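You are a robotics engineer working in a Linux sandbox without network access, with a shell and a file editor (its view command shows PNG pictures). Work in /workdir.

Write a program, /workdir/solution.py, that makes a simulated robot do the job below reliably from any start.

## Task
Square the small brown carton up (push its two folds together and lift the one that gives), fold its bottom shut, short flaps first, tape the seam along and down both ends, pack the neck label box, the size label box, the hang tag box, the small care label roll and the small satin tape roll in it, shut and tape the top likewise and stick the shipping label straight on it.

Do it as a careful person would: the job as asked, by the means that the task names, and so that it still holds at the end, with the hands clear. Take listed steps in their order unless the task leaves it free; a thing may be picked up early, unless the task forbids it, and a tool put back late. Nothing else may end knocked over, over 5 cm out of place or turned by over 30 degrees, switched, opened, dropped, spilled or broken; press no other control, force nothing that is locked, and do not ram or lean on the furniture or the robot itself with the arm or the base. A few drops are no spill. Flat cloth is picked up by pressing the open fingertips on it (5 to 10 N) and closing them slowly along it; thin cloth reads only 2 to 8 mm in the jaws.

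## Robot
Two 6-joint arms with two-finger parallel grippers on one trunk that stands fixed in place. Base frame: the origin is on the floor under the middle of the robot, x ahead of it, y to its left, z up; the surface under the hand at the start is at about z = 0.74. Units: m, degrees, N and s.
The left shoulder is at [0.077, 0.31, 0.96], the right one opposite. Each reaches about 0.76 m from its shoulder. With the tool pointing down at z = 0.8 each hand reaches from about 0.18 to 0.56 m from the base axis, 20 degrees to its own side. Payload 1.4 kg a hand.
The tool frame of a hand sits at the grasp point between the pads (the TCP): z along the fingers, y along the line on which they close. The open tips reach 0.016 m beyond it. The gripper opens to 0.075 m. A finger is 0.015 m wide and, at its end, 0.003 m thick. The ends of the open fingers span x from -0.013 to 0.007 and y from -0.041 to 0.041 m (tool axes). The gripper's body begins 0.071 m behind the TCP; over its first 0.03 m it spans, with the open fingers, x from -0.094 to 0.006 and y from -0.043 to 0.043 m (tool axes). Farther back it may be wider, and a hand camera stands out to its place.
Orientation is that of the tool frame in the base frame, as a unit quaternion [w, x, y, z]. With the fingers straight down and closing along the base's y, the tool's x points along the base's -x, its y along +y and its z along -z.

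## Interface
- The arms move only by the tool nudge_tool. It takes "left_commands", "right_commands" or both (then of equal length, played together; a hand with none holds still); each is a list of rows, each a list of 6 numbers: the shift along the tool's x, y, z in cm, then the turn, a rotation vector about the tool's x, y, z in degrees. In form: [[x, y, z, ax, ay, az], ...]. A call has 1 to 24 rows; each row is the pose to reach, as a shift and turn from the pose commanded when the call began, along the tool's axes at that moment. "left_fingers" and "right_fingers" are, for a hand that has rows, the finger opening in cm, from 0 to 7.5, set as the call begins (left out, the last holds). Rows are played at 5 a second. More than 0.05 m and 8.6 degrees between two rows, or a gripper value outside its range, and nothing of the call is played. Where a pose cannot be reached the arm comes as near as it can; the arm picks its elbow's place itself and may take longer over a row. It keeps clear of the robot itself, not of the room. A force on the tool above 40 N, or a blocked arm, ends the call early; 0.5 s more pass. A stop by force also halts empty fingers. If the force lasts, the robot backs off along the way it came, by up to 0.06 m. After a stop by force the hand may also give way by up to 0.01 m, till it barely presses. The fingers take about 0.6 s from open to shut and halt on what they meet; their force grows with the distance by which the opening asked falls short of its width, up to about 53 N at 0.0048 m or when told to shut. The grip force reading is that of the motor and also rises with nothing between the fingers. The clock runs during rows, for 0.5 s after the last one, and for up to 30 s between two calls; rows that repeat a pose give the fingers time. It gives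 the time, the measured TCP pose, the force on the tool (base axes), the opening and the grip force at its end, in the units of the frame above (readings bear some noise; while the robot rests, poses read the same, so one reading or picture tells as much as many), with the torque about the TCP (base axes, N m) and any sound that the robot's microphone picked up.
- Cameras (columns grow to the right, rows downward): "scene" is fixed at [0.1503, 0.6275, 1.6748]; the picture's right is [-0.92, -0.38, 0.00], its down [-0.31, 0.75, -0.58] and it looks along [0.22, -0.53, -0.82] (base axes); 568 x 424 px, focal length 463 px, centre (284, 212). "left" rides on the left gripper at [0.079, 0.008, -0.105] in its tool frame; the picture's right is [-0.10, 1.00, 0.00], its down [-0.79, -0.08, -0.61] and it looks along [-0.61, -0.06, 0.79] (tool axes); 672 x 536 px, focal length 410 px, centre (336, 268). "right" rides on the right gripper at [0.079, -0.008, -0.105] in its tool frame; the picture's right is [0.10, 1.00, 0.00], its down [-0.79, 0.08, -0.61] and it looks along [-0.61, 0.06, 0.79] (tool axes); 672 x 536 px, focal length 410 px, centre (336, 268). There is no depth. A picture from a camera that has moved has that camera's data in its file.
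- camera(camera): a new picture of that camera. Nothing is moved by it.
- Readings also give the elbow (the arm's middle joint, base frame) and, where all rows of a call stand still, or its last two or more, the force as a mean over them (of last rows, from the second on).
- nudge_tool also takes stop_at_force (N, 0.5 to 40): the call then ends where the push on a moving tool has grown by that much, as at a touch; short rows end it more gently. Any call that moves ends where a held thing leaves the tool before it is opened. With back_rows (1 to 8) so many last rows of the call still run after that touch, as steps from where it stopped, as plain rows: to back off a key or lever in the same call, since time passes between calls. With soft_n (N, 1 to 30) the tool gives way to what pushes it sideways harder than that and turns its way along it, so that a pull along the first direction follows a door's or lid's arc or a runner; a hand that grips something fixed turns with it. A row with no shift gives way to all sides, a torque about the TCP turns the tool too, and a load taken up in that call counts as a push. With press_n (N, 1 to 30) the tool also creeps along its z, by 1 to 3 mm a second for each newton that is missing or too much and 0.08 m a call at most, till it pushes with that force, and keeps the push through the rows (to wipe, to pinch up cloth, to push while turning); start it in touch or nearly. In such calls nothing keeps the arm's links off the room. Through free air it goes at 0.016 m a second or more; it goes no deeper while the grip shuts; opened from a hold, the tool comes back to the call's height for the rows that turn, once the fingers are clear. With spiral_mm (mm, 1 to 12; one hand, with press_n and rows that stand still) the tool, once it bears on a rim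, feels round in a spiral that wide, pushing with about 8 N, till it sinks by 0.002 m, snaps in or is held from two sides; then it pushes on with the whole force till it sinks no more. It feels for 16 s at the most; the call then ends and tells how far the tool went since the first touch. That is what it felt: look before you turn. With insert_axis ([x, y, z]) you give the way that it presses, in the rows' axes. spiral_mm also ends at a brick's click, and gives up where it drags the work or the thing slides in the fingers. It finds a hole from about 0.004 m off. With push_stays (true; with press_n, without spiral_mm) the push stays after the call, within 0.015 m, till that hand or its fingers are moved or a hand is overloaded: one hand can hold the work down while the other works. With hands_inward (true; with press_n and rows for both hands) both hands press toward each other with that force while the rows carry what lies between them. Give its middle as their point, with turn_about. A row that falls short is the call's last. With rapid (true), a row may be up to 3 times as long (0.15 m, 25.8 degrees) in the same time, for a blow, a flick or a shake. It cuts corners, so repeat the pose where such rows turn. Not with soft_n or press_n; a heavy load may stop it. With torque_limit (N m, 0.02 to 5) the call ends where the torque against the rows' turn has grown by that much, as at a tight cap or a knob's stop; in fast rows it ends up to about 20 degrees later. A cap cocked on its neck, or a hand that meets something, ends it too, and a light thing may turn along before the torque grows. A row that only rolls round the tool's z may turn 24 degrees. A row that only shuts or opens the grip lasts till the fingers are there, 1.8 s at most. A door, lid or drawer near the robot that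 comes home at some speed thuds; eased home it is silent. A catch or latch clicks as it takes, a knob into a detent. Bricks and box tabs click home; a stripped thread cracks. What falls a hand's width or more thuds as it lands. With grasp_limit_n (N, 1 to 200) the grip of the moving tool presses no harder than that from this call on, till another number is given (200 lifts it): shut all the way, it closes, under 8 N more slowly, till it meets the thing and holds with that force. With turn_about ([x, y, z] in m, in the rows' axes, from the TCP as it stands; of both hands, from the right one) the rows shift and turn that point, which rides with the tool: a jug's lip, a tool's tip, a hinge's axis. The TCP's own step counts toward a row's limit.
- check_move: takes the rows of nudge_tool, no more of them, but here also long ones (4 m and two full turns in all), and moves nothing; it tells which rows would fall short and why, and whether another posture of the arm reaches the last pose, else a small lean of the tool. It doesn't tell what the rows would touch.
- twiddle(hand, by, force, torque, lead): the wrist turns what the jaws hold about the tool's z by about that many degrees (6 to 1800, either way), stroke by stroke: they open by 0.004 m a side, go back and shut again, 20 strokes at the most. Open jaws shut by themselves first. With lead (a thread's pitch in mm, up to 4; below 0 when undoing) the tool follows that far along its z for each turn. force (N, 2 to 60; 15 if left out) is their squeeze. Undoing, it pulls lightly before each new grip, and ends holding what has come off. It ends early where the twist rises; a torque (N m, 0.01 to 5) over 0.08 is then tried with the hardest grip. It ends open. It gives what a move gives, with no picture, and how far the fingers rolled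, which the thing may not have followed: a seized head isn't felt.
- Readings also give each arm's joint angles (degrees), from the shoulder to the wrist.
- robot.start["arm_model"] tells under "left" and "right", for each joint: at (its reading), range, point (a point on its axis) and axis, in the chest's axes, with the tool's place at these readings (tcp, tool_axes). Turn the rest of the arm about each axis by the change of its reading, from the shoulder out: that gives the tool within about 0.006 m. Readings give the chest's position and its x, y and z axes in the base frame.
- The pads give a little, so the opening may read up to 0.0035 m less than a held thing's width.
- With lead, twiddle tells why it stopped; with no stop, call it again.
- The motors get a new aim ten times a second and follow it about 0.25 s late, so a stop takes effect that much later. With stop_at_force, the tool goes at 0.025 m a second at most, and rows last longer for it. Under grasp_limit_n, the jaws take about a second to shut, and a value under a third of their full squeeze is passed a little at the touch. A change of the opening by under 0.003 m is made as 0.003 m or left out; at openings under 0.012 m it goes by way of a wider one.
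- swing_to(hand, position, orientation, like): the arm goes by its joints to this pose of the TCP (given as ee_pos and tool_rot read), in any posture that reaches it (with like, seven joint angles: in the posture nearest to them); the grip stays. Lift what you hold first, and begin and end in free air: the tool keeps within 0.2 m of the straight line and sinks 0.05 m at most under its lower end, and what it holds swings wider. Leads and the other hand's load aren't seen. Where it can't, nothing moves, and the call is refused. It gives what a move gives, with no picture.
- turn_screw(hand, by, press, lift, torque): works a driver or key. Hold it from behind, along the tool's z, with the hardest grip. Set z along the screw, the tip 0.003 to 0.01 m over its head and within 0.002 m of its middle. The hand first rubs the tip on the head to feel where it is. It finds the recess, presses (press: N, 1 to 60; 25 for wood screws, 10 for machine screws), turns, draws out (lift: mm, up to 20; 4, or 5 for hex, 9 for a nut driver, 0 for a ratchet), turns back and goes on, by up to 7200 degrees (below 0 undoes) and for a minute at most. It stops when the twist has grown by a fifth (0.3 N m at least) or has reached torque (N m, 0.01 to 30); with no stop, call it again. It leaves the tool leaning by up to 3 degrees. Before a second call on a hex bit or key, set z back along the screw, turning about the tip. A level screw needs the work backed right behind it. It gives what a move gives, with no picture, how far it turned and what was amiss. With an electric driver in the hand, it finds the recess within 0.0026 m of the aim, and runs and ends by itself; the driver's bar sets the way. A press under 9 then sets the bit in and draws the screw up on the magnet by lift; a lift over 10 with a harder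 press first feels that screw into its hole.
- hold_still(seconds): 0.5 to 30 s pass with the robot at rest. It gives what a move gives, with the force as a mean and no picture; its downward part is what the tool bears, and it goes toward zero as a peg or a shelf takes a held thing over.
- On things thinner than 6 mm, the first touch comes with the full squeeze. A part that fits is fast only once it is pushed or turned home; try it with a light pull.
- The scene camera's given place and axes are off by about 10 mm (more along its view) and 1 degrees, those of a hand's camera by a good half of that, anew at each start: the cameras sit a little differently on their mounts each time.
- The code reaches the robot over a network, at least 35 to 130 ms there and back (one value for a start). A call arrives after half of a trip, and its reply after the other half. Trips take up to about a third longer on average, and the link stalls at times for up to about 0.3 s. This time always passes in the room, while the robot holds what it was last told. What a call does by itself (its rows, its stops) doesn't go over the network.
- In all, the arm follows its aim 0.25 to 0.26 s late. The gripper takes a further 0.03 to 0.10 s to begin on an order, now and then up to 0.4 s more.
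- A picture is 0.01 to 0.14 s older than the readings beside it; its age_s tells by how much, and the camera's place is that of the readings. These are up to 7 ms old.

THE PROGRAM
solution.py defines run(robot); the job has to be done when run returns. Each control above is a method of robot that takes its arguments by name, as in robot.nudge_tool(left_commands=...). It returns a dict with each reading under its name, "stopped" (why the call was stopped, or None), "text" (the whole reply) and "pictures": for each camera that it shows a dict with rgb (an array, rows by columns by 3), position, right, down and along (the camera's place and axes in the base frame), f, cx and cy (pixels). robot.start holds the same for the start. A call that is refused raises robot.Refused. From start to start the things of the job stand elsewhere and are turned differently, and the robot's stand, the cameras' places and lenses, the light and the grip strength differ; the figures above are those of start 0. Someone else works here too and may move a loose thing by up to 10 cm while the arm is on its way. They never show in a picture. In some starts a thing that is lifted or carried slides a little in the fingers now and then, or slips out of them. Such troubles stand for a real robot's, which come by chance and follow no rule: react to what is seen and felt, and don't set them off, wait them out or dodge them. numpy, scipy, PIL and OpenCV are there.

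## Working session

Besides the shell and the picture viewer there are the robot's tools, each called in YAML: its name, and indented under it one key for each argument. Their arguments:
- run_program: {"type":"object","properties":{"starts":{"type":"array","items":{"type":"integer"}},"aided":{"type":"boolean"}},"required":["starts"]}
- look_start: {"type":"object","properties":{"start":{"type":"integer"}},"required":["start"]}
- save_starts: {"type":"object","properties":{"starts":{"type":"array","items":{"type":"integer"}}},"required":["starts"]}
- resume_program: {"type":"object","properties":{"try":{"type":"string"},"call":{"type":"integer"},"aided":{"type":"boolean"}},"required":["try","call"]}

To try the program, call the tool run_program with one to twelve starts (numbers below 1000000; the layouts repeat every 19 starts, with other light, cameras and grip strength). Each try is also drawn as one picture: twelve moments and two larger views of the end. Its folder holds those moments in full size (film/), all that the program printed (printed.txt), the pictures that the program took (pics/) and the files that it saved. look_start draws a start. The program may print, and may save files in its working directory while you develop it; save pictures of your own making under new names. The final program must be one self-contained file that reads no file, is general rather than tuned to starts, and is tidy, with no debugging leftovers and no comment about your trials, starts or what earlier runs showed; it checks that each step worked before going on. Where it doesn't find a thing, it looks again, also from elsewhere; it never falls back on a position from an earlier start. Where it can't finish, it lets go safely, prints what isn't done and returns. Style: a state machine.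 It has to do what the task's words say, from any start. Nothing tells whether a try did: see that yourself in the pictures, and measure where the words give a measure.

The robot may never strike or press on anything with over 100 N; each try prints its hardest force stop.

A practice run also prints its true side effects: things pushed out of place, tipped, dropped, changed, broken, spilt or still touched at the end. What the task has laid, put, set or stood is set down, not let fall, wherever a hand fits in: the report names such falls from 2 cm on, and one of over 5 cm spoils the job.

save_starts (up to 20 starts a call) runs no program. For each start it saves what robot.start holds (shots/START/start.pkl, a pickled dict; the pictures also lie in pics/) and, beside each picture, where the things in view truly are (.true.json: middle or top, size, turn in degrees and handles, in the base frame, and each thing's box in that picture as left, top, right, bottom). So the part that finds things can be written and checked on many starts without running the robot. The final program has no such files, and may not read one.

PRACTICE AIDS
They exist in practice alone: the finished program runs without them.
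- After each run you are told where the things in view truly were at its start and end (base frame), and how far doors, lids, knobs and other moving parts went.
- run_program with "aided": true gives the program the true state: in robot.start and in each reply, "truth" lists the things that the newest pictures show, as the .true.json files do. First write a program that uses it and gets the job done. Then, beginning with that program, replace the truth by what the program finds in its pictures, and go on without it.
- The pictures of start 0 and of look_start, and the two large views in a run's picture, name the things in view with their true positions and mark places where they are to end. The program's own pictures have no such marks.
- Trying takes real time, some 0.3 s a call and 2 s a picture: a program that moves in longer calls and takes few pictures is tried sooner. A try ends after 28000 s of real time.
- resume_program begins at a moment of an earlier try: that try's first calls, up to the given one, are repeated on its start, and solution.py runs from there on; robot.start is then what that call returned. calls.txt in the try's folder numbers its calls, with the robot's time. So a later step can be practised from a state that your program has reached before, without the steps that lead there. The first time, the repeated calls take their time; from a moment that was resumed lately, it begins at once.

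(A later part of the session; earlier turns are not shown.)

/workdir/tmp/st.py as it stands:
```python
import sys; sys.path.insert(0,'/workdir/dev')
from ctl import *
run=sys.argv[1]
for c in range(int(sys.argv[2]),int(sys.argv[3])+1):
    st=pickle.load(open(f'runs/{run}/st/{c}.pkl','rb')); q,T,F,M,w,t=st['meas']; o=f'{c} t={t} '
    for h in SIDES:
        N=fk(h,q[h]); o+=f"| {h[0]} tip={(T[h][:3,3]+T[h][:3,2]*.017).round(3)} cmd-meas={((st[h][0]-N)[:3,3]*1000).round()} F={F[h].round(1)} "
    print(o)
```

```bash
cd /workdir && cat src/i_handling.py && cat dev/ed.py && cat dev/dry3.py
```

```text
# ------------------------------------------------------------------------------ how the hands take the carton

DRAG_SPOTS = {'left': [(x, y) for y in (0.06, 0.0) for x in (-0.03, -0.08, 0.03, 0.09)],
              'right': [(x, y) for y in (-0.19, -0.14) for x in (0.0, -0.06, 0.05, 0.1)]}
OVERBEND, SPRUNG, HANGING, SHUT = 112, 53, 44, 64


def drag_poses(arm, blanks, spot, turn):
    """The fingertips on one spot of the flat carton, as it passes through these places."""
    points = [blank.over(*spot, 0.009) for blank in blanks]
    return [tip_at(down(arm.bearing(point) + turn, 14 * cos(turn), -14 * sin(turn)), point) for point in points]


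def fence_pose(tube, wall):
    """The left fingertips against the left fold of the lying tube; the hand leans off the rising wall."""
    lean = np.interp(wall, (20, 60, 100), (-13, -30, -52))
    return tip_at(down(tube.yaw, 0, lean), tube.over(0, LENGTH / 2 + 0.005, 0.001))


def arc_pose(tube, wall):
    """The right fingertips beside the right fold, which rises on an arc."""
    lean, out, low = (np.interp(wall, (2, 7, 30, 70, 130), values)
                      for values in ((-8, -8, 0, 12, 30), (6, 6, 5, 4, 12), (8, 6, 10, 16, 16)))
    fold = vec(0, -LENGTH / 2 - WIDTH * cos(wall), CARD + WIDTH * sin(wall))
    return tip_at(down(tube.yaw, 0, lean), tube.over(*(fold - vec(0, out, low) / 1000)))


def righting_poses(tube, stood, slant):
    """The way in to the upper bottom flap of the lying tube, and the swing that stands it up."""
    def hand(pitch, yaw, point):
        return tip_at(rot_z(yaw) @ rot(EY, pitch) @ rot_z(slant) @ axes(EX, -EY), point)

    start = tube.over(-0.097, -WIDTH * cos(tube.wall), 1.5 * CARD + WIDTH * sin(tube.wall))
    end = stood.at(*stood.across / 2)
    entry = [hand(35, tube.yaw, start + tube.toward(d)) for d in ((-0.06, 0, 0.04), (-0.035, -0.01, 0), ZERO)]
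    swing = [hand(35, tube.yaw, start + EZ * 0.045)]
    for pitch, height in ((42, 0.24), (60, 0.275), (80, 0.265), (93, 0.245), (93, 0.222)):
        share = np.interp(pitch, (35, 80), (0, 1))
        x, y, _ = start + (end - start) * share
        swing.append(hand(pitch, tube.yaw + (stood.yaw - tube.yaw) * share, vec(x, y, TABLE + height)))
    return entry, swing


def pinch_pose(arm, carton, lift=0.0):
    """The fingers about the standing short flap on the arm's side."""
    point = carton.at(0, arm.side * (LENGTH + CARD) / 2, SHORT_HINGE + FLAP - 0.028 + lift)
    return tip_at(down(carton.yaw + carton.wall - 90, 35), point)


def passing(start, end, step=0.015, turn=4.0):
    """The states through which a carton passes, the last one included."""
    def state(carton):
        return vec(carton.x, carton.y, carton.yaw, carton.yaw + carton.wall)

    return [replace(end.placed(values), wall=values[3] - values[2])
            for values in steps(state(start), state(end), vec(step, step, turn, turn))]


def sheared(stood):
    """The standing tube pushed past square, to the stop of its folds, so that it then stays square."""
    return replace(stood, x=stood.x + 0.027, y=stood.y + 0.01, yaw=stood.yaw - 33, wall=138.0)


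@dataclass(frozen=True)
class Fold:
    """Folds a flap by pressing the slanted edge of the shut fingers down on its free edge.

    The push is nearly vertical, so it pins the carton rather than shoving it. Lean, pitch and force are
    given at the flap angles KNOTS; bias is the share of the force that goes along the flap's edge, and
    overlap is how far the fingertips lie in from that edge in the end.
    """
    flap: str
    along: float
    leans: tuple
    pitches: tuple
    forces: tuple
    bias: float = 0.0
    overlap: float = 0.021
    KNOTS, TILTS = (0, 17, 45, 58, 80, 92), (16, 18, 18, 16, 6, 0)

    @property
    def short(self):
        return self.flap in ('left', 'right')

    def normal(self, angle):
        return FLAPS[self.flap] * cos(angle) + EZ * sin(angle)

    def point(self, angle, out):
        """A point on the outside of the flap, that far from its hinge."""
        o = FLAPS[self.flap]
        span, hinge, way = (LENGTH, SHORT_HINGE, EX) if self.short else (WIDTH, LONG_HINGE, EY)
        return (o * (span + CARD) / 2 + EZ * hinge + way * self.along
                + self.normal(angle + 90) * out + self.normal(angle) * 0.002)

    def pose(self, carton, angle):
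        o = FLAPS[self.flap]
        lean, pitch = (np.interp(angle, self.KNOTS, values) for values in (self.leans, self.pitches))
        R = rot(-EY if self.short else -EX, pitch) @ axes(o * sin(lean) - EZ * cos(lean), o)
        lower = -np.sign(R[2, 1]) * min(1, pitch / 10)
        slant = vec(-0.677, 0.13 * lower, -0.736)
        rise, run = R @ slant @ EZ, -R @ slant @ o
        overlap = np.interp(angle, (45, 75), (0.021, self.overlap))
        flush, out = 90 - azimuth((run, rise)), FLAP - overlap * math.hypot(run, rise)
        touch = self.point(min(angle, flush), FLAP) + self.point(max(angle, flush), out) - self.point(flush, out)
        return carton.frame @ pose(R, touch - R @ (vec(-0.003, 0.003 * lower, 0.017) + overlap * slant))

    def push(self, carton, angle):
        tilt, force = (np.interp(angle, self.KNOTS, values) for values in (self.TILTS, self.forces))
        way = -FLAPS[self.flap] * sin(tilt) - EZ * cos(tilt) + (EX if self.short else EY) * self.bias
        return carton.toward(way) * force

    def press(self, arm, carton, start, end):
        angles = steps(start, end, 6.5)
        return arm.along([self.pose(carton, a) for a in angles], [self.push(carton, a) for a in angles])


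RIGHT_FOLD = Fold('right', -0.01, (26,) * 6, (24, 22, 18.5, 17, 14.5, 12.5), (2.5, 6.5, 4.8, 4, 3.5, 3.5), -0.12)
LEFT_FOLD = Fold('left', -0.023, (30, 30, 30, 30, 34, 37), (18, 15, 9.5, 7, 3, 3), (2.5, 6.5, 4.8, 4, 6, 6), 0, 0.015)
BRIDGE = Fold('left', -0.017, (31,) * 6, (6,) * 6, (3.5,) * 6, 0, 0.015)
FAR_FOLD = Fold('far', 0.084, (13, 13, 10, 5, -3, -5), (47, 48, 55, 60, 61, 60), (3, 9.5, 6.8, 6, 6.2, 7))
NEAR_FOLD = Fold('near', 0.055, (21, 21, 21, 22, 31, 35.5), (25, 25, 21, 18, 12, 12), (3, 10, 6.8, 6.6, 7.4, 8.4))


def pin_pose(carton):
    """The right fingertips on the far flap, to keep it shut while the near one is folded."""
    return tip_at(down(carton.yaw, 38, 30), carton.at(0.035, -0.085, LID))


def cage_pose(arm, carton, out=0.0, up=0.0):
    """The half open fingers about a corner of the shut carton; the two hands take opposite corners."""
    pitch, inset = (22, 0.013) if arm.side > 0 else (31, 0.011)
    corner = vec(-WIDTH / 2 - CARD, LENGTH / 2 + CARD, 0) + unit(EX - EY) * (inset - out)
    point = carton.at(*corner * arm.side + EZ * (LID - 0.019 + up))
    return tip_at(rot(rot_z(arm.bearing(point)) @ -EY, pitch) @ down(carton.yaw - 45), point)


SPIT_GRIP, SPIT_CLEAR, SPIT_DOWN, SPIT_ROLL = 0.105, 0.15, 0.074, 165


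def spit_pose(arm, carton, height, roll, out=0.0):
    """The shut fingertips on an end wall, by which the hands roll the carton over as on a spit."""
    z = -arm.side * EY * cos(15) + (EX * sin(55) - EZ * cos(55)) * sin(15)
    R = rot_z(carton.yaw) @ axes(z, rot(EY, roll - 60) @ -EZ)
    return tip_at(R, carton.over(0, arm.side * (LENGTH / 2 + CARD + out), height))


# ------------------------------------------------------------------- how they take the gun, goods and label

HOVER = 0.045
TURNING_GRIP = pose(rot(EY, -12) @ np.diag([-1.0, 1, -1]), (-0.085, -0.019, -0.003))
TAPING_GRIP = pose(np.diag([1.0, -1, -1]), (-0.037, -0.019, -0.005))
ROLLER = vec(0.1415, -0.0505, 0)
GUN_LOAD, GUN_SAG, HANDLE = (0.45, vec(0.062, -0.01, 0)), vec(0.002, 0.002, 0.007), 0.022
GUN_BALLS = np.array([(*apply(inverse(TAPING_GRIP), ball[:3]), ball[3]) for ball in (
    *((0.038 + 0.03 * cos(a), 0.008 + 0.03 * sin(a), 0, 0.03) for a in range(0, 360, 60)),
    *((*ROLLER[:2], z, 0.014) for z in (-0.015, 0.015)), (0.12, -0.03, 0, 0.028),
    *((x, -0.019, 0, 0.02) for x in (-0.14, -0.11, -0.08, -0.05)))])

# The roller's way: its place along the seam and over the top, the gun's lean, and the push along and up.
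TAPE_START = np.array([(-0.16, 0, -10, 0, 0), (-0.14, -0.041, -10, 0, 0), (-0.1255, -0.041, -10, 1, 0)])
TAPE_CATCH = np.array([(-0.1255, -0.041, -10, 5, 0), (-0.1255, -0.03, -10, 5, 0)])
TAPE_RISE = np.array([TAPE_CATCH[-1], (-0.1255, -0.004, -8, 3.5, 0), (-0.1255, 0.016, -5, 0, 0),
                      (-0.11, 0.02, 0, 0, 0), (-0.108, 0.012, 0, 0, -5), (-0.03, 0.012, 5, 1, -5)])
TAPE_FALL = np.array([TAPE_RISE[-1], (0.025, 0.012, 20, 0, -5), (0.07, 0.012, 59, 0, -5), (0.1, 0.012, 59, 0, -5),
                      (0.112, 0.012, 59, 0, -3), (0.13, 0.004, 59, 0, 0), (0.13, -0.01, 59, 0, 0),
                      (0.1255, -0.01, 59, -4.8, -1), (0.1255, -0.05, 59, -4.8, -0.7)])
TAPE_CUT = np.array([TAPE_FALL[-1], (0.1255, -0.05, 59, 0, 0), (0.14, -0.05, 59, 0, 0)])


def taping_pose(carton, along, over, lean):
    R = np.column_stack([(0, -sin(lean), -cos(lean)), (0, -cos(lean), sin(lean)), -EX])
    return shifted(carton.frame @ pose(R, vec(0, along, LID + over) - R @ ROLLER) @ TAPING_GRIP, GUN_SAG)


def rolling(arm, carton, way, step):
    rows = [row for a, b in zip(way, way[1:]) for row in steps(a, b, vec(step, step, 5, 9, 9))]
    poses = [taping_pose(carton, *row[:3]) for row in rows]
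    forces = [carton.toward((0, *row[3:])) for row in rows]
    lever = apply(inverse(TAPING_GRIP), ROLLER)
    return arm.along(poses, [np.r_[force, np.cross(T[:3, :3] @ lever, force)] for T, force in zip(poses, forces)])


ANCHOR_PUSH = -16 * EZ


def anchor_poses(carton):
    """Ways for the left hand to pin the carton beside the seam while the gun rolls down the left end."""
    return [tip_at(down(carton.yaw + yaw, pitch) @ rot_z(roll), carton.at(0.06, 0.091, LID))
            for yaw in (-112, -120, -104, -127) for pitch in (57, 64, 50) for roll in (-30, -15, -45, 0)]


@dataclass(frozen=True)
class Grasp:
    """A hand about a good, across its width; the fingers point along its x, that far beyond its middle.

    A hand that comes askew turns the good into line as it shuts.
    """
    arm: Arm
    good: Good
    pitch: float
    offset: float = 0.0
    skew: float = 0.0

    @property
    def opening(self):
        return OPEN if self.skew else min(OPEN, self.good.size[1] + 0.022)

    def aligned(self, good):
        x, y, _ = good.over(self.offset, 0, 0) - rot_z(good.yaw + self.skew) @ EX * self.offset
        return good.placed((x, y, good.yaw + self.skew))

    def pose(self, good):
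        point = good.at(self.offset + 0.007 * math.tan(rad(max(self.pitch, 0))), 0, good.size[2] - 0.016)
        return tip_at(down(good.yaw, self.pitch), point)

    def reach(self, good=None):
        T = self.pose(good or self.aligned(self.good))
        return Reach(self.arm, [T, raised(T, 0.03)], self.opening, gap=0.006)


@dataclass(frozen=True)
class Berth:
    """A good's place on the carton's middle line: how far right of its middle and how far above its floor."""
    along: float
    layer: float
    pitch: float
    offset: float

    def holding(self, good, carton):
        x, y, z = carton.over(0, -self.along, 2 * CARD + 0.0005 + self.layer)
        return replace(good, x=x, y=y, yaw=carton.yaw - 90, base=z)


BERTHS = {'neck label box': Berth(0.058, 0, 46, 0.018), 'size label box': Berth(0.069, 0.034, 46, 0.007),
          'hang tag box': Berth(-0.044, 0, -3, 0.031), 'care label roll': Berth(-0.004, 0.036, 3, 0),
          'satin tape roll': Berth(-0.066, 0.036, -7, 0)}


def threaded(arm, start, width, held, carton):
    """Poses from inside the carton up past its standing flaps, each as clear of them as reach allows."""
    changes = np.array(list(itertools.product(np.linspace(-1, 1, 5), (-1, 0, 1), np.linspace(-1, 1, 5), (-1, 0, 1))))
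    ahead, aside, boxes, poses = carton.toward(EY), carton.toward(EX), carton.boxes()[:8], [start]
    shifts = changes[:, :2] @ (0.01 * ahead, 0.004 * aside) + EZ * 0.018
    turns = turned(changes[:, 2:] @ (5 * aside, 2 * ahead))
    while poses[-1][2, 3] < TABLE + 0.235:
        R, p = turns @ poses[-1][:3, :3], poses[-1][:3, 3] + shifts
        Q, room = arm.solve(R, p)
        gaps = box_gaps(*arm.balls(Q, width, held), boxes).min(1)
        merit = (np.minimum(gaps, 0.016) / 0.003 + np.minimum(room, 12) / 2
                 + np.minimum(arm.solve(R, p + EZ * 0.04)[1], 12) / 8 - 0.1 * (changes ** 2).sum(1))
        poses.append(pose(R[np.argmax(merit)], p[np.argmax(merit)]))
    return poses


LABEL_FREE, LABEL_ACROSS = 0.082, 0.038


@dataclass(frozen=True)
class LabelHold:
    """The right hand pinching the label's end, turned by slant in its plane, with the camera to one side.

    The label slopes down from the fingers, by one angle as it is peeled off and by another as it is laid.
    """
    slant: float
    side: int
    peel: float
    lay: float

    def pose(self, yaw, slope, point):
        return tip_at(rot_z(yaw) @ rot(EY, slope) @ rot_z(self.slant) @ axes(EX, EY * self.side), point)

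    def peeling(self, label):
        """The way in to the overhanging end of the label, and the way off the feeder with it."""
        T = self.pose(label.yaw, self.peel, label.at(0.05 - LABEL_FREE, 0, 0))
        return [shifted(T, EZ * up - T[:3, 2] * back) for back, up in ((0.035, 0), (0, 0), (0.02, 0.02), (0.03, 0.07))]

    def laying(self, carton):
        """The way down till the free end lies on the far flap, and the way out once the fingers are open."""
        point = carton.at(LABEL_ACROSS, 0.05 - LABEL_FREE * cos(self.lay), LID + LABEL_FREE * sin(self.lay))
        T, back = self.pose(carton.yaw + 90, self.lay, point), rot_z(carton.yaw + self.slant / 2) @ -EY
        return [shifted(T, EZ * up + back * out) for out, up in ((0, 0.04), (0, -0.008), (0.038, 0), (0.06, 0.04))]

    def balls(self):
        T = inverse(self.pose(0, 0, ZERO))
        return np.array([(*apply(T, vec(x, y, 0)), 0.015) for x in (0.025, 0.05, 0.075) for y in (-0.022, 0.022)])


def stuck_label(carton):
    x, y, z = carton.at(LABEL_ACROSS, 0, LID)
    return Label(x, y, carton.yaw + 90, z)


def dab_pose(carton, along, across=0.0):
    return tip_at(down(carton.yaw - 90, 40), carton.at(LABEL_ACROSS + across, along, LID))
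def sub(f,*pairs):
    import glob
    p=glob.glob(f'/workdir/src/{f}_*.py')[0]; s=open(p).read()
    for a,b in zip(pairs[::2],pairs[1::2]):
        assert s.count(a)==1,(s.count(a),a); s=s.replace(a,b)
    open(p,'w').write(s)
def between(f,a,b,new):
    import glob
    p=glob.glob(f'/workdir/src/{f}_*.py')[0]; s=open(p).read(); assert s.count(a)==1,(s.count(a),a)
    i=s.index(a); j=s.index(b,i+1) if b else len(s); open(p,'w').write(s[:i]+new+s[j:])
"""python dev/dry3.py K.. : whole Job on an ideal fake robot, scenes from tmp/sceneK.pkl; looks return what is expected."""
import sys,os,time,traceback; sys.path.insert(0,'/workdir/dev'); sys.path.insert(0,'/workdir/build')
import program as P
from dry2 import *
np.set_printoptions(suppress=True,precision=3,linewidth=200)
class Fake3(Fake):
    block=None; pics=0
    def nudge_tool(s,**k):
        for h in s.T:
            if k.get(h+'_fingers')==0 and s.block: k[h+'_fingers']=s.block*100
        return super().nudge_tool(**k)
    def reply(s):
        r=super().reply()
        if s.rig:
            for a in s.rig.arms: pass
        return r
def dry(k,verbose=True):
    R=Fake3(k%19); job=P.Job(R); R.rig=job.rig; sc,tb=pickle.load(open(f'/workdir/tmp/scene{k}.pkl','rb'))
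    def survey():
        job.scene.update(sc); return tb
    job.eyes.survey=survey
    def photo(arm): R.pics+=1; return type('V',(),dict(camera=arm.tool(arm.aim)@arm.lens,arm=arm))()
    job.rig.photograph=photo
    job.eyes.match=lambda states,views,spreads: job.scene.note(states[0])
    def share(points,aside,normal,tint,arm):
        job.eyes.shoot({arm: points}, job.scene.boxes(), (0.2, 0.36), (20, 85), side=3 * unit(normal + EZ)); return 1.0
    job.eyes.taped=share
    play=job.rig.play
    def ideal(*m,**o):
        play(*m,**o); job.rig.sounds.append('rip')
        for a in job.arms: a.q=a.aim
    job.rig.play=ideal
    take=job.take
    def take2(arm,T,width,*a,**kw):
        R.block=width
        try: take(arm,T,width,*a,**kw)
        finally: R.block=None
    job.take=take2
    req=P.require
    def require(c,t):
        if not c and not any(w in t for w in ('missed','slid off','no label')): req(c,t)
    P.require=require
    out=[]; n=0
    def pr(*a):
        print(*a); e=sys.exc_info()[2]
        if e: print('   ',[(f.name,f.line[:70]) for f in traceback.extract_tb(e)[1:3]])
    P.print=pr
    while job.state:
        name=job.state.__name__; t0,c0=R.t,time.process_time(); b=sum(job.setbacks.values())
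        job.step(); out.append(f'{name} {R.t-t0:.0f}s/{time.process_time()-c0:.1f}')
        if name=='survey':
            L=job.layout; print(k,'blank',L.blank.place,'bottom',L.bottom.place,'spit',L.spit.place,'top',L.top.place,'gun',sc['tape gun'].place,'->',L.parked.place)
        if sum(job.setbacks.values())>b: n+=1
        if n>=2: break
    P.require=req
    if verbose: print(k,', '.join(out))
    print(k,'time',round(R.t),'calls',R.calls,'pics',R.pics,'done',len(job.done)); return job
if __name__=='__main__':
    for k in sys.argv[1:]:
        if k.isdigit():
            try: dry(int(k),'-q' not in sys.argv)
            except Exception: traceback.print_exc(limit=-3)
```

```bash
cd /workdir && cat src/b_arm.py
```

```text
# -------------------------------------------------------------------------------------------------- arms

JOINT_LOW = vec(-148, -88, 2, -88, 2, -118)
JOINT_HIGH = vec(173, 118, 175, 88, 178, 118)
STIFFNESS = vec(80, 80, 80, 10, 10, 10)
SHOULDER_OUT, UPPER_ARM, FOREARM, WRIST_LINK, HAND_LENGTH, HAND_OFFSET = 0.02, 0.264, 0.2522, 0.0726, 0.16774, 0.04397
ELBOW_BEND = 13.77
LEAST_BEND = 18  # with a straighter elbow the joints' friction reads as a great force on the tool
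OPEN = 0.075
TRUNK = [block((-0.167, -0.45, 0.79), (0.167, 0.45, 0.86)), block((-0.07, -0.025, 0.85), (-0.02, 0.025, 1.55)),
         *(block((0.015, y - 0.045, 0.85), (0.105, y + 0.045, 0.98)) for y in (0.3, -0.3))]
LEAN_ANGLES = np.repeat((1, 2, 3, 4.5, 6, 8, 10, 12), len(SPHERE))
LEANS = turned(np.tile(SPHERE, (8, 1)) * LEAN_ANGLES[:, None])


@dataclass
class Motion:
    """What one arm does in a call: joint rows, the wrench it exerts in each, and a finger opening."""
    arm: 'Arm'
    rows: list
    push: object = None
    grip: float = None


class Arm:
    """Kinematics, calibration and command state of one arm.

    The joints are soft springs with dry friction, so each command leads its aim by the friction and by
    the deflection that the wanted push and the load will cause.
    """

    def __init__(self, name):
        self.name = name
        self.side = 1 if name == 'left' else -1
        self.root = vec(0.06, 0.3 * self.side, 0.96)
        self.offset, self.base, self.mount, self.calibrated = np.zeros(6), np.eye(4), np.eye(4), False
        self.lens, self.focal = np.eye(4), 1.0
        self.q, self.width = np.zeros(6), OPEN
        self.command, self.aim, self.heading, self.push = np.eye(4), np.zeros(6), np.zeros(6), np.zeros(6)
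        self.load, self.held, self.wariness = None, None, 0.0

    def chain(self, Q):
        """Uncalibrated tool axes, tool point, joint points and link directions for many postures."""
        q = np.atleast_2d(Q)
        out = np.stack([cos(q[:, 0]), -self.side * sin(q[:, 0]), 0 * q[:, 0]], 1)
        across = np.stack([-out[:, 1], out[:, 0], out[:, 2]], 1)

        def tilted(angle):
            return out * sin(angle)[:, None] + EZ * cos(angle)[:, None]

        pitch = q[:, 1:4].sum(1)
        shoulder = self.root + SHOULDER_OUT * out
        elbow = shoulder + UPPER_ARM * tilted(q[:, 1])
        knuckle = elbow + FOREARM * tilted(q[:, 1] + q[:, 2] - ELBOW_BEND)
        ahead, below = tilted(pitch), tilted(pitch + 90)
        wrist = knuckle + WRIST_LINK * ahead
        swing, roll = self.side * (q[:, 4:5] - 90), -self.side * q[:, 5:6]
        z = ahead * cos(swing) + across * sin(swing)
        x = below * cos(roll) + np.cross(z, below) * sin(roll)
        R = np.stack([x, np.cross(z, x), z], 2)
        return R, wrist + HAND_LENGTH * z + HAND_OFFSET * x, (shoulder, elbow, knuckle, wrist), (across, below)

    def nominal(self, q):
        R, p = self.chain(q)[:2]
        return pose(R[0], p[0])

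    def tool(self, q):
        return self.base @ self.nominal(q + self.offset)

    @property
    def goal(self):
        return self.tool(self.aim)

    @property
    def actual(self):
        return self.tool(self.q)

    @property
    def lag(self):
        """How far the fingertips are from where they are meant to be."""
        return apply(self.actual, FINGERTIP) - apply(self.goal, FINGERTIP)

    @property
    def rest(self):
        return pose(down(0, 20), (0.3, 0.42 * self.side, 1.0))

    def bearing(self, point):
        return azimuth(point[:2] - self.root[:2])

    def solve(self, R, p):
        """Joint angles for many tool poses, and the room left to the nearest joint limit."""
        R, p = self.base[:3, :3].T @ R, apply(inverse(self.base), p)
        wrist = p - HAND_LENGTH * R[..., 2] - HAND_OFFSET * R[..., 0] - self.root
        x, z = np.broadcast_to(R[..., 0], wrist.shape), np.broadcast_to(R[..., 2], wrist.shape)
        yaw = np.arctan2(wrist[..., 1], wrist[..., 0])
        c, s = np.cos(yaw), np.sin(yaw)
        swing = np.arcsin(np.clip(z[..., 1] * c - z[..., 0] * s, -1, 1))
        pitch = np.arctan2(z[..., 0] * c + z[..., 1] * s, z[..., 2]) % (2 * math.pi)
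        far = np.hypot(wrist[..., 0], wrist[..., 1]) - SHOULDER_OUT - WRIST_LINK * np.sin(pitch)
        high = wrist[..., 2] - WRIST_LINK * np.cos(pitch)
        fold = (far ** 2 + high ** 2 - UPPER_ARM ** 2 - FOREARM ** 2) / (2 * UPPER_ARM * FOREARM)
        bend = np.arccos(np.clip(fold, -1, 1))
        lift = np.arctan2(far, high) - np.arctan2(FOREARM * np.sin(bend), UPPER_ARM + FOREARM * np.cos(bend))
        below = np.stack([c * np.cos(pitch), s * np.cos(pitch), -np.sin(pitch)], -1)
        roll = np.arctan2((x * np.cross(z, below)).sum(-1), (x * below).sum(-1))
        elbow = bend + rad(ELBOW_BEND)
        q = deg(np.stack([-self.side * yaw, lift, elbow, pitch - lift - elbow, math.pi / 2 + self.side * swing,
                          -self.side * roll], -1)) - self.offset
        return q, np.minimum(np.minimum(q - JOINT_LOW, JOINT_HIGH - q).min(-1), deg(bend) - LEAST_BEND)

    def postures(self, poses):
        T = np.reshape(poses, (-1, 4, 4))
        return self.solve(T[:, :3, :3], T[:, :3, 3])

    def room(self, poses):
        return self.postures(poses)[1].min()

    def joints(self, poses):
        """Joint angles for poses; one just out of reach is leant about its fingertips as little as will do."""
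        def solved(R, p):
            Q, room = self.solve(R, p)
            return Q, np.minimum(room, self.own_gap(Q) / 0.002 - 2)

        T = np.reshape(poses, (-1, 4, 4))
        Q, room = solved(T[:, :3, :3], T[:, :3, 3])
        for k in np.flatnonzero(room < 2):
            R = LEANS @ T[k, :3, :3]
            options, rooms = solved(R, apply(T[k], FINGERTIP) - R @ FINGERTIP)
            best = np.argmax(np.minimum(rooms, 2.5) - LEAN_ANGLES / 20 + rooms / 1000)
            if rooms[best] < -2:
                raise Setback(f'the {self.name} hand cannot reach a pose')
            Q[k] = options[best]
        return Q

    def lead(self, q, heading, push):
        """The joint angles to command so that the arm comes to rest at q while it exerts the push."""
        R, p, points, (across, below) = self.chain(q + self.offset)
        (shoulder, elbow, knuckle, wrist), z = (point[0] for point in points), R[0, :, 2]
        pivots = np.array([self.root, shoulder, elbow, knuckle, wrist, wrist])
        spins = np.array([-self.side * EZ, *[across[0]] * 3, -self.side * below[0], -self.side * z])
        force, moment = push[:3], push[3:]
        if self.load is not None:
            weight = EZ * 9.81 * self.load[0]
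            force, moment = force + weight, moment + np.cross(R[0] @ self.load[1], weight)
        torque = (spins * (np.cross(p[0] - pivots, force) + moment)).sum(1)
        masses = vec(1.47, 0.98, 0.47, 0.4, 0.6) * 9.81
        centres = np.array([(shoulder + elbow) / 2, (elbow + knuckle) / 2, (knuckle + wrist) / 2,
                            wrist + 0.03 * z, wrist + 0.09 * z])
        out = np.cross(across[0], EZ)
        on_shoulder = abs(masses @ (centres - shoulder) @ out)
        on_knuckle = abs(masses[2:] @ (centres[2:] - knuckle) @ out)
        friction = vec(0.48, 0.38 + 0.11 * on_shoulder, 1.02, 0.72 + 0.26 * on_knuckle, 0.92, 0.76)
        return np.clip(q + friction * heading + deg(torque / STIFFNESS), JOINT_LOW + 0.2, JOINT_HIGH - 0.2)

    def along(self, poses, push=None, grip=None):
        """A row for each pose. A single push is reached by the last row; a list gives one for each row."""
        return Motion(self, list(self.joints(poses)), push, grip)

    def to(self, *poses, step=0.015, push=None, grip=None):
        ends = [self.goal, *poses]
        return self.along([T for A, B in zip(ends, ends[1:]) for T in line(A, B, step)], push, grip)

    def stay(self, rows=3, push=None, grip=None):
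        return Motion(self, [self.aim] * rows, push, grip)

    def cover(self, Q, width=None, *loads):
        """Centres and radii of balls over the hand, its loads and the links of the uncalibrated arm."""
        R, p, (shoulder, elbow, knuckle, wrist), (across, below) = self.chain(Q)
        hand = hand_balls(round(self.width if width is None else width, 3))
        hand = np.vstack([hand, *(load for load in loads if load is not None)])
        back = np.cross(unit(knuckle - elbow), across)
        links = [(wrist - below * t, 0.032) for t in (0.045, 0.075)] + [((knuckle + wrist) / 2 - 0.038 * below, 0.033)]
        links += [(knuckle + across * t, 0.042) for t in (-0.012, 0.012)]
        links += [(elbow + (knuckle - elbow) * t + back * (0.04 - 0.018 * t), 0.041) for t in np.linspace(0, 0.85, 6)]
        links += [(shoulder + (elbow - shoulder) * t, 0.045) for t in (0.45, 0.65, 0.85, 1)]
        centres = np.concatenate([np.einsum('nij,kj->nki', R, hand[:, :3]) + p[:, None],
                                  np.stack([centre for centre, _ in links], 1)], 1)
        return centres, np.r_[hand[:, 3], [radius for _, radius in links]]

    def balls(self, Q, width=None, held=None):
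        centres, radii = self.cover(np.atleast_2d(Q) + self.offset, width, self.held, held)
        return apply(self.base, centres), radii

    def own_gap(self, Q, width=None):
        """The gap from the hand to the trunk and to its own upper arm, as the robot's controller reckons it."""
        centres, radii = self.cover(Q, width)
        shoulder, elbow = self.chain(Q)[2][:2]
        own = np.stack([shoulder + (elbow - shoulder) * t for t in np.linspace(0, 0.5, 6)]
                       + [0 * shoulder + self.root - EZ * depth for depth in (0.04, 0.08)], 1)
        hand = len(hand_balls(0.0)) + 2
        return np.minimum(ball_gaps(centres[:, :hand], radii[:hand], own, vec(*[0.049] * 6, 0.069, 0.069)),
                          box_gaps(centres, radii, TRUNK).min(1)) - self.wariness


@functools.lru_cache(None)
def hand_balls(width):
    """Balls (x, y, z, radius) over the gripper in the tool frame."""
    finger = ((1.5, 1.5, 13, 4.5), (0, 2.5, 5, 6), (-1, 3.5, -5, 7), (-13, 3.5, -5, 7), (-3, 6, -20, 9),
              (-24, 6, -20, 9), (-6, 10, -36, 12), (-36, 10, -36, 12), (-8, 14, -53, 14), (-36, 14, -53, 14),
              (-62, 14, -55, 14), (-84, 14, -58, 13))
    balls = [(x, side * (width * 500 + y), z, r) for x, y, z, r in finger for side in (1, -1)]
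    balls += [(x, y, -77, 15) for x in (-83, -58, -32, -7) for y in (-32, -11, 11, 32)]
    balls += [(-44, 0, z, 31) for z in (-112, -135, -158, -180)]
    balls += [(x, 0, -125, 11) for x in (0, 20, 40, 60)] + [(83, 0, -122, 21)]
    return np.array(balls) / 1000
```

```bash
cd /workdir && cat src/e_models.py
```

```text
# ------------------------------------------------------------------------------------ the things of the job

class Colour(enum.IntFlag):
    FLOOR, TABLE, CARD, TAPE, RED, PINK, GREEN, YELLOW, BLUE, WHITE, DARK = (1 << k for k in range(11))


@dataclass(frozen=True)
class Thing:
    """Something on the table: solids are its shape, marks the part of that in its colour, boxes what arms avoid."""
    x: float
    y: float
    yaw: float
    other_colours, period, supports = Colour.WHITE, 180, ()

    @property
    def frame(self):
        return pose(rot_z(self.yaw), (self.x, self.y, TABLE))

    @property
    def place(self):
        return vec(self.x, self.y, self.yaw)

    def placed(self, place):
        return replace(self, x=float(place[0]), y=float(place[1]), yaw=float(place[2]))

    def at(self, *point):
        return apply(self.frame, vec(*point))

    def over(self, *point):
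        """A point in level axes that start on the table under the thing."""
        return vec(self.x, self.y, TABLE) + rot_z(self.yaw) @ point

    def toward(self, direction):
        return rot_z(self.yaw) @ direction

    def solids(self):
        return [corners(box) for box in self.boxes()]

    def marks(self):
        return self.solids()

    def turns(self, point):
        """The ways in which it may be turned if it stands at a point."""
        return range(-self.period // 2, self.period // 2, 20)

    def unknowns(self, spreads):
        """What a fit may vary, and by about how much."""
        return spreads

    def points(self):
        return np.vstack(self.marks())


LENGTH, WIDTH, CARD, FLAP = 0.22, 0.15, 0.0035, 0.0765
LONG_HINGE, SHORT_HINGE, LID = 0.0505, 0.0465, 0.0523
FLAPS = {'near': -EX, 'right': -EY, 'far': EX, 'left': EY}


@dataclass(frozen=True)
class Carton(Thing):
    """A tube of four walls with a flap at either end of each.

    Its frame sits in the middle of the tube: y along the seam to the left, z toward the end that is being
    worked on. The stance is 'lying' (on a long wall, whose middle is x and y), 'inverted' (on its open top
    flaps) or 'upright'. wall is the angle at the corners of the tube; a flap is at 90 when it is shut.
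    """
    stance: str = 'lying'
    wall: float = 2.0
    near: float = 0.0
    right: float = 0.0
    far: float = 0.0
    left: float = 0.0
    name, colour, other_colours = 'carton', Colour.CARD | Colour.TAPE, Colour.DARK

    @property
    def across(self):
        return vec(sin(self.wall), -cos(self.wall), 0) * WIDTH

    def frame(self):
        if self.stance == 'lying':
            R = rot_z(self.yaw) @ np.column_stack([EZ, EY, -EX])
            return pose(R, vec(self.x, self.y, TABLE + CARD) + R @ self.across / 2)
        height = LID if self.stance == 'upright' else LONG_HINGE + FLAP
        return pose(rot_z(self.yaw), (self.x, self.y, TABLE + height))

    def shut(self):
        return replace(self, **dict.fromkeys(FLAPS, 90.0))

    def opened(self):
        return replace(self, **dict.fromkeys(FLAPS, 0.0))

    def turned_over(self):
        """It has much the same outline either way up: bottom shut and up, or top open and up."""
        if self.stance == 'inverted':
            return replace(self.opened(), stance='upright', wall=180 - self.wall)
        return replace(self.shut(), stance='inverted', wall=180 - self.wall)

    def unknowns(self, spreads):
        return spreads if self.stance == 'lying' else {'wall': 2.5, **spreads}

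    def panels(self):
        """Middles, axes and half sizes of the four walls, the four upper and the four lower flaps."""
        along = np.array([-EY, unit(self.across), EY, -unit(self.across)])
        out = np.cross(along, EZ)
        middle = np.array([-self.across, -EY * LENGTH, self.across, EY * LENGTH]) / 2
        half, hinge = vec(LENGTH, WIDTH, LENGTH, WIDTH) / 2, vec(LONG_HINGE, SHORT_HINGE, LONG_HINGE, SHORT_HINGE)
        ones = np.ones(4)
        parts = [(middle + out * CARD / 2, np.tile(EZ, (4, 1)), out, half, hinge)]
        lower = 90.0 * ones if self.stance == 'upright' else 0 * ones
        for up, angles in ((EZ, vec(self.near, self.right, self.far, self.left)), (-EZ, lower)):
            c, s = cos(angles)[:, None], sin(angles)[:, None]
            way, face = up * c - out * s, out * c + up * s
            parts.append((middle + out * CARD / 2 + np.outer(hinge, up) + way * FLAP / 2, way, face,
                          half - 0.00275, ones * FLAP / 2))
        centres, ways, faces, lengths, heights = (np.concatenate(column) for column in zip(*parts))
        R = self.frame[:3, :3] @ np.stack([np.cross(ways, faces), ways, faces], 2)
        return apply(self.frame, centres), R, np.column_stack([lengths, heights, np.full(12, CARD / 2)])

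    def solids(self):
        centres, R, halves = self.panels()
        return list(centres[:, None] + (SIGNS * halves[:, None]) @ R.transpose(0, 2, 1))

    def boxes(self):
        return [(pose(R, centre), half) for centre, R, half in zip(*self.panels())]


@dataclass(frozen=True)
class Good(Thing):
    """A box or a roll to be packed; base is the height of its underside."""
    name: str = ''
    size: tuple = ()
    colour: Colour = Colour.WHITE
    round: bool = False
    base: float = TABLE

    @property
    def frame(self):
        return pose(rot_z(self.yaw), (self.x, self.y, self.base))

    def boxes(self):
        length, width, height = self.size
        return [block((-length / 2, -width / 2, 0), (length / 2, width / 2, height), self.frame)]

    def solids(self):
        if self.round:
            return [apply(self.frame, cylinder(0, 0, self.size[0] / 2, 0, self.size[2]))]
        return super().solids()

    def turns(self, point):
        return [self.yaw] if self.round else super().turns(point)

    def unknowns(self, spreads):
        return {key: spread for key, spread in spreads.items() if key != 'yaw' or not self.round}

    def balls(self, tool):
        """Balls that cover it, in the frame of a tool that holds it."""
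        points = apply(inverse(tool), lattice([(T, half - 0.012) for T, half in self.boxes()], 0.04))
        return np.c_[points, np.full(len(points), 0.014)]


class PrintedRoll(Good):
    """A roll whose own colour is too like the table's; it is known by the mouth of its card core."""

    def marks(self):
        return [apply(self.frame, cylinder(0, 0, 0.0222, self.size[2], self.size[2]))]


GOODS = (Good(0, 0, 0, 'neck label box', (0.09, 0.05, 0.034), Colour.GREEN),
         Good(0, 0, 0, 'size label box', (0.075, 0.045, 0.03), Colour.YELLOW),
         Good(0, 0, 0, 'hang tag box', (0.095, 0.052, 0.036), Colour.BLUE),
         PrintedRoll(0, 0, 0, 'care label roll', (0.055, 0.055, 0.032), Colour.CARD, True),
         Good(0, 0, 0, 'satin tape roll', (0.055, 0.055, 0.032), Colour.PINK, True))


@dataclass(frozen=True)
class Gun(Thing):
    """The tape gun, lying on its side; its frame is in its middle, with x from the handle to the roller."""
    name, colour, other_colours, period = 'tape gun', Colour.RED | Colour.PINK, Colour.TAPE | Colour.CARD, 360

    @property
    def frame(self):
        return pose(rot_z(self.yaw), (self.x, self.y, TABLE + 0.029))

    def marks(self):
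        return [corners(block((-0.151, -0.03, -0.012), (-0.023, -0.008, 0.012), self.frame)),
                apply(self.frame, cylinder(0.038, 0.008, 0.037, 0.025, 0.025))]

    def boxes(self):
        return [block(low, high, self.frame) for low, high in (
            ((-0.154, -0.03, -0.029), (-0.01, -0.008, 0.018)), ((-0.017, -0.047, -0.029), (0.093, 0.063, 0.029)),
            ((0.06, -0.063, -0.029), (0.154, 0.0, 0.027)))]


@dataclass(frozen=True)
class Feeder(Thing):
    """What the shipping label lies on; it has the label's place."""
    name, colour = 'label feeder', Colour.DARK

    def boxes(self):
        return [block((-0.027, -0.06, 0), (0.093, 0.06, 0.075), self.frame)]


@dataclass(frozen=True)
class Label(Thing):
    """The shipping label; x runs from the end that overhangs the feeder to the end that lies on it."""
    z: float = TABLE + 0.075
    name, colour, supports = 'shipping label', Colour.WHITE, (Feeder, Carton)

    @property
    def frame(self):
        return pose(rot_z(self.yaw), (self.x, self.y, self.z))

    def boxes(self):
        return [block((-0.0513, -0.033, 0), (0.0513, 0.033, 0), self.frame)]


@dataclass(frozen=True)
class Board(Thing):
    """The instruction board, which leans back along x from the middle of its foot."""
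    name, colour, other_colours, period = 'board', Colour.WHITE, ~Colour.WHITE, 360

    def marks(self):
        return [corners(self.slab(0.003))]

    def boxes(self):
        return [self.slab(0.15)]

    def turns(self, point):
        return azimuth(point) + np.arange(-40, 41, 20)

    def slab(self, thickness):
        return block((0, -0.213, 0), (thickness, 0.213, 0.341), self.frame @ pose(rot(EY, 29.7), ZERO))


class Scene(dict):
    """The things on the table by name, as they were last seen or left."""

    def note(self, thing):
        self[thing.name] = thing
        return thing

    def others(self, *things):
        return [other for other in self.values() if all(other.name != thing.name for thing in things)]

    def boxes(self, *without):
        return [box for other in self.others(*without) for box in other.boxes()]
```

```bash
cd /workdir && cat src/f_vision.py && cat dev/st.py && cat dev/goods.py && cat dev/sum.sh
```

```text
# ------------------------------------------------------------------------------------------------ pictures

COLUMNS, ROWS, BODY_ROW = 672, 536, 390
FINGER = np.array([(x, y, z) for z, back, thick in ((17, -3, 3), (-20, -37, 12), (-50, -90, 28), (-66, -96, 28))
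                   for x in (back, 6) for y in (0, thick)]) / 1000


def classify(rgb):
    """Colour flags for each pixel, from its tint and brightness against those of the blue table."""
    red, green, blue = np.log(cv2.GaussianBlur(rgb, (0, 0), 1.0).astype(np.float32) + 8).transpose(2, 0, 1)
    warm, leafy, light = red - blue + 0.3, green - (red + blue) / 2, (red + green + blue) / 3 - 4.9
    table = (np.abs(warm + 0.09) < 0.21) & (np.abs(leafy) < 0.1) & (light > -0.5)
    if table.mean() > 0.04:
        warm, leafy, light = (a - np.clip(np.median(a[table]), -most, most)
                              for a, most in ((warm, 0.05), (leafy, 0.03), (light, 0.3)))
    grey, yellow = np.abs(leafy) < 0.08, (warm > 0.7) & (leafy > 0.3 * warm - 0.13)
    masks = {Colour.FLOOR: (leafy > 0.11) & (warm > leafy - 0.3) & (warm < 0.45),
             Colour.TABLE: grey & (warm > -0.28) & (warm < 0.19) & (light > -0.62),
             Colour.CARD: (warm > 0.44) & (warm < 0.92) & (leafy > -0.08) & (leafy < 0.16),
             Colour.TAPE: (warm >= 0.92) & (leafy > -0.2) & ~yellow,
             Colour.RED: (warm > 0.8) & (leafy <= -0.2),
             Colour.PINK: (warm > 0.15) & (warm <= 0.8) & (leafy < -0.14),
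             Colour.GREEN: (leafy > 0.3) & (warm < leafy - 0.3),
             Colour.YELLOW: yellow & (leafy > 0.16),
             Colour.BLUE: (warm < -0.36) & (leafy < -0.04),
             Colour.WHITE: grey & (warm >= 0.19) & (warm <= 0.44) & (light > -0.2),
             Colour.DARK: grey & (warm > -0.2) & (warm <= 0.44) & (light <= -0.62)}
    masks[Colour.GREEN] = joined(masks[Colour.GREEN], masks[Colour.FLOOR])
    masks[Colour.FLOOR] &= ~masks[Colour.GREEN]
    return sum(mask * np.uint16(colour) for colour, mask in masks.items())


def joined(sure, doubtful):
    """A mask with the doubtful pixels, such as those of a sheen, that form one patch with a good deal of it."""
    labels = cv2.connectedComponents((sure | doubtful).astype(np.uint8))[1]
    counts = np.bincount(labels.ravel())
    return sure | (np.bincount(labels.ravel(), sure.ravel()) > 0.25 * counts)[labels]


def disc(radius):
    return cv2.getStructuringElement(cv2.MORPH_ELLIPSE, (2 * radius + 1,) * 2)


def camera_pose(picture):
    return pose(axes(vec(*picture['along']), vec(*picture['right'])), picture['position'])


def project(camera, focal, points):
    """Pixels of points; the camera may be a stack of poses."""
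    local = (points - camera[..., None, :3, 3]) @ camera[..., :3, :3]
    return local[..., :2] / np.maximum(local[..., 2:], 0.02) * focal + (COLUMNS / 2, ROWS / 2)


def silhouette(outlines, scale=1.0):
    """The mask that the hulls of some sets of pixels cover."""
    mask = np.zeros((round(ROWS * scale), round(COLUMNS * scale)), np.uint8)
    for pixels in outlines:
        points = np.clip((pixels + 0.5) * scale - 0.5, -4000, 4000) * 16
        cv2.fillConvexPoly(mask, cv2.convexHull(points.astype(np.int32)), 1, shift=4)
    return mask


def lookup(image, pixels):
    """The image at the given pixels, and zero outside it."""
    columns, rows = np.rint(pixels[..., 0]).astype(int), np.rint(pixels[..., 1]).astype(int)
    inside = (columns >= 0) & (columns < COLUMNS) & (rows >= 0) & (rows < ROWS)
    return image[rows * inside, columns * inside] * inside


def hand_mask(arm, width):
    """The pixels that the hand's own fingers and body may cover."""
    fingers = [project(arm.lens @ arm.mount, arm.focal, (FINGER + EY * width / 2) * (1, side, 1)) for side in (1, -1)]
    mask = cv2.dilate(silhouette(fingers), disc(10 if arm.calibrated else 22))
    mask[BODY_ROW:] = 1
    return mask


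class View:
    """A picture from a hand camera, with the postures of both arms when it was taken."""

    def __init__(self, picture, arm, other):
        self.arm, self.q, self.width = arm, arm.q, arm.width
        self.other = other.balls(other.q)
        self.rgb, self.focal = np.ascontiguousarray(picture['rgb']), picture['f']
        self.lens = inverse(arm.nominal(arm.q)) @ camera_pose(picture)
        self.flags = classify(self.rgb)
        self.place()

    def place(self):
        """Sets the camera's pose by the arm's calibration, and which pixels are clear of both arms."""
        self.camera = self.arm.tool(self.q) @ self.lens @ self.arm.mount
        centres, radii = self.other[0][0], self.other[1]
        ahead = unit(centres - self.camera[:3, 3]) @ self.camera[:3, 2] > 0.45
        balls = centres[ahead, None] + (radii[ahead, None, None] + 0.01) * SPHERE
        self.clear = (hand_mask(self.arm, self.width) | silhouette(self.pixels(balls))) == 0

    def pixels(self, points):
        return project(self.camera, self.focal, points)

    def ground(self, pixels, height):
        """Where the rays through pixels meet a level plane."""
        pixels = np.asarray(pixels, float)
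        rays = np.concatenate([(pixels - (COLUMNS / 2, ROWS / 2)) / self.focal, np.ones_like(pixels[..., :1])], -1)
        rays = rays @ self.camera[:3, :3].T
        return self.camera[:3, 3] + rays * (height - self.camera[2, 3]) / np.minimum(rays[..., 2:], -0.05)

    def has(self, colour):
        return ((self.flags & int(colour)) > 0) & self.clear

    def cover(self, solids, margin=0):
        mask = silhouette([self.pixels(solid) for solid in solids])
        return (cv2.dilate(mask, disc(margin)) if margin else mask) > 0

    def shows(self, points):
        return lookup(self.clear, self.pixels(points)).mean()

    def colours(self, points):
        """The colours of those of the points that it shows."""
        pixels = self.pixels(points)
        columns, rows = np.rint(pixels[lookup(self.clear, pixels)]).astype(int).T
        return cv2.blur(self.rgb, (3, 3))[rows, columns] + 8.0

    def blobs(self, mask, height):
        """The middle of each patch of a mask, as if it lay at that height, and its size in pixels."""
        mask = cv2.morphologyEx(mask.astype(np.uint8), cv2.MORPH_OPEN, disc(1))
        _, _, stats, middles = cv2.connectedComponentsWithStats(mask)
        for size, middle in zip(stats[1:, 4], middles[1:]):
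            point = self.ground(middle, height)
            if size > 40 and -0.15 < point[0] < 1.0 and abs(point[1]) < 0.8:
                yield point, size


def viewpoints(arm, points, distances, elevations, boxes, other):
    """Many postures from which the arm's camera looks at the points, and the share of them that each shows."""
    others, other_radii = other.true
    random, count = np.random.default_rng(2), 15000
    target = (points.min(0) + points.max(0)) / 2
    bearing, elevation = random.uniform(0, 360, count), random.uniform(*elevations, count)
    sight = np.column_stack([cos(bearing) * cos(elevation), sin(bearing) * cos(elevation), -sin(elevation)])
    side = unit(np.cross(sight, random.normal(size=(count, 3))))
    aimed = np.stack([side, np.cross(sight, side), sight], 2)
    cameras = np.tile(np.eye(4), (count, 1, 1))
    cameras[:, :3, :3] = aimed @ turned(np.outer(random.uniform(-23, -8, count), EX))
    cameras[:, :3, 3] = target - sight * random.uniform(*distances, count)[:, None]
    Q, room = arm.postures(cameras @ inverse(arm.lens @ arm.mount))
    usual = (room > 5) & (np.abs(Q[:, 0] - 15) < 60) & (Q[:, 1] > -30)
    Q, cameras = Q[usual][:500], cameras[usual][:500]
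    gaps = Body(arm, Q, OPEN).gaps(FIXTURES + boxes, other)
    free = (gaps.min(1) > 0.03) & (gaps[:, -1] > 0.04)
    Q, cameras = Q[free], cameras[free]
    shown = lookup(hand_mask(arm, OPEN) == 0, project(cameras, arm.focal, points))
    rays = points - cameras[:, None, :3, 3]
    for centre, radius in zip(others[0, ::3], other_radii[::3]):
        offsets = centre - cameras[:, None, :3, 3]
        t = np.clip((offsets * rays).sum(-1) / (rays ** 2).sum(-1), 0, 1)
        shown &= np.linalg.norm(offsets - t[..., None] * rays, axis=-1) > radius + 0.012
    return Q, cameras, shown.mean(1)
import sys; sys.path.insert(0,'/workdir/dev')
from offline import *
import glob
def state(run,n):
    d=pickle.load(open(min(glob.glob(f'/workdir/runs/{run}*/st/{n:03d}.pkl'),key=len),'rb')); return d['job']
def views_of(job,keep):
    out=[]
    for name,q,w,other,lens,f,png in keep:
        v=View.__new__(View); v.arm=getattr(job,name); v.q,v.width,v.other,v.lens,v.focal=q,w,other,lens,f; v.rgb=cv2.imdecode(png,1); v.flags=classify(v.rgb); v.place(); out.append(v)
    return out
def look_of(run,k):
    thing,r,keep,sc,n=pickle.load(open(min(glob.glob(f'/workdir/runs/{run}*/ov/{k}.pkl'),key=len),'rb')); job=state(run,max(n,1))
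    return thing,r,views_of(job,keep),Scene(sc),job
"python dev/goods.py RUNGLOB: the fits of each pick (q, error mm) and the lags on insertion"
import sys,re,glob
for d in sorted(glob.glob(f'/workdir/runs/{sys.argv[1]}*')):
    out=[];cur=None
    for l in open(d+'/log.txt'):
        w=l.split()
        if len(w)<4: continue
        if w[2]=='STATE': cur=w[4]; out.append('\n  '+w[0]+cur[:1] if cur in('pack','clear_space') else ''); continue
        if cur not in('pack','clear_space'): continue
        m=re.search(r'(fit|find) q([\d.]+) (\w+).*?\|(?: err \((-?\d+),(-?\d+)\) z(\d+) (-?\d+))?',l)
        if m: out.append(f'{m[3][:4]} {m[1]}{m[2]}'+(f'({m[4]},{m[5]},{m[7]})' if m[4] else ''))
        if w[2].startswith('pack:'): out.append(re.search(r'lag(\S+)',l)[1])
        if w[2]=='HELD': out.append(' '.join(w[2:]))
    print(d[14:],re.sub(r' +',' ',' '.join(out)).replace('\n','|') if '-1' in sys.argv else re.sub(r' +',' ',' '.join(out)))
#!/bin/bash
# dev/sum.sh RUN : one line of states per start, plus prints and odd texts
for d in /workdir/runs/$1*; do echo "== $(basename $d)"; awk '$3=="STATE"{s=s" "$5; if(length(s)>0){last=$1" "$2" "$4" "$5}} $3=="PRINT"||$3=="REFUSED"||/Traceback|Error/||($3=="TEXT"&&$4!="heard:")||/thud|crack|share False|share None/{print "  [" last "]", substr($0,1,190)} END{print "  last:",last,"|",$1,$2}' $d/log.txt; done
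```

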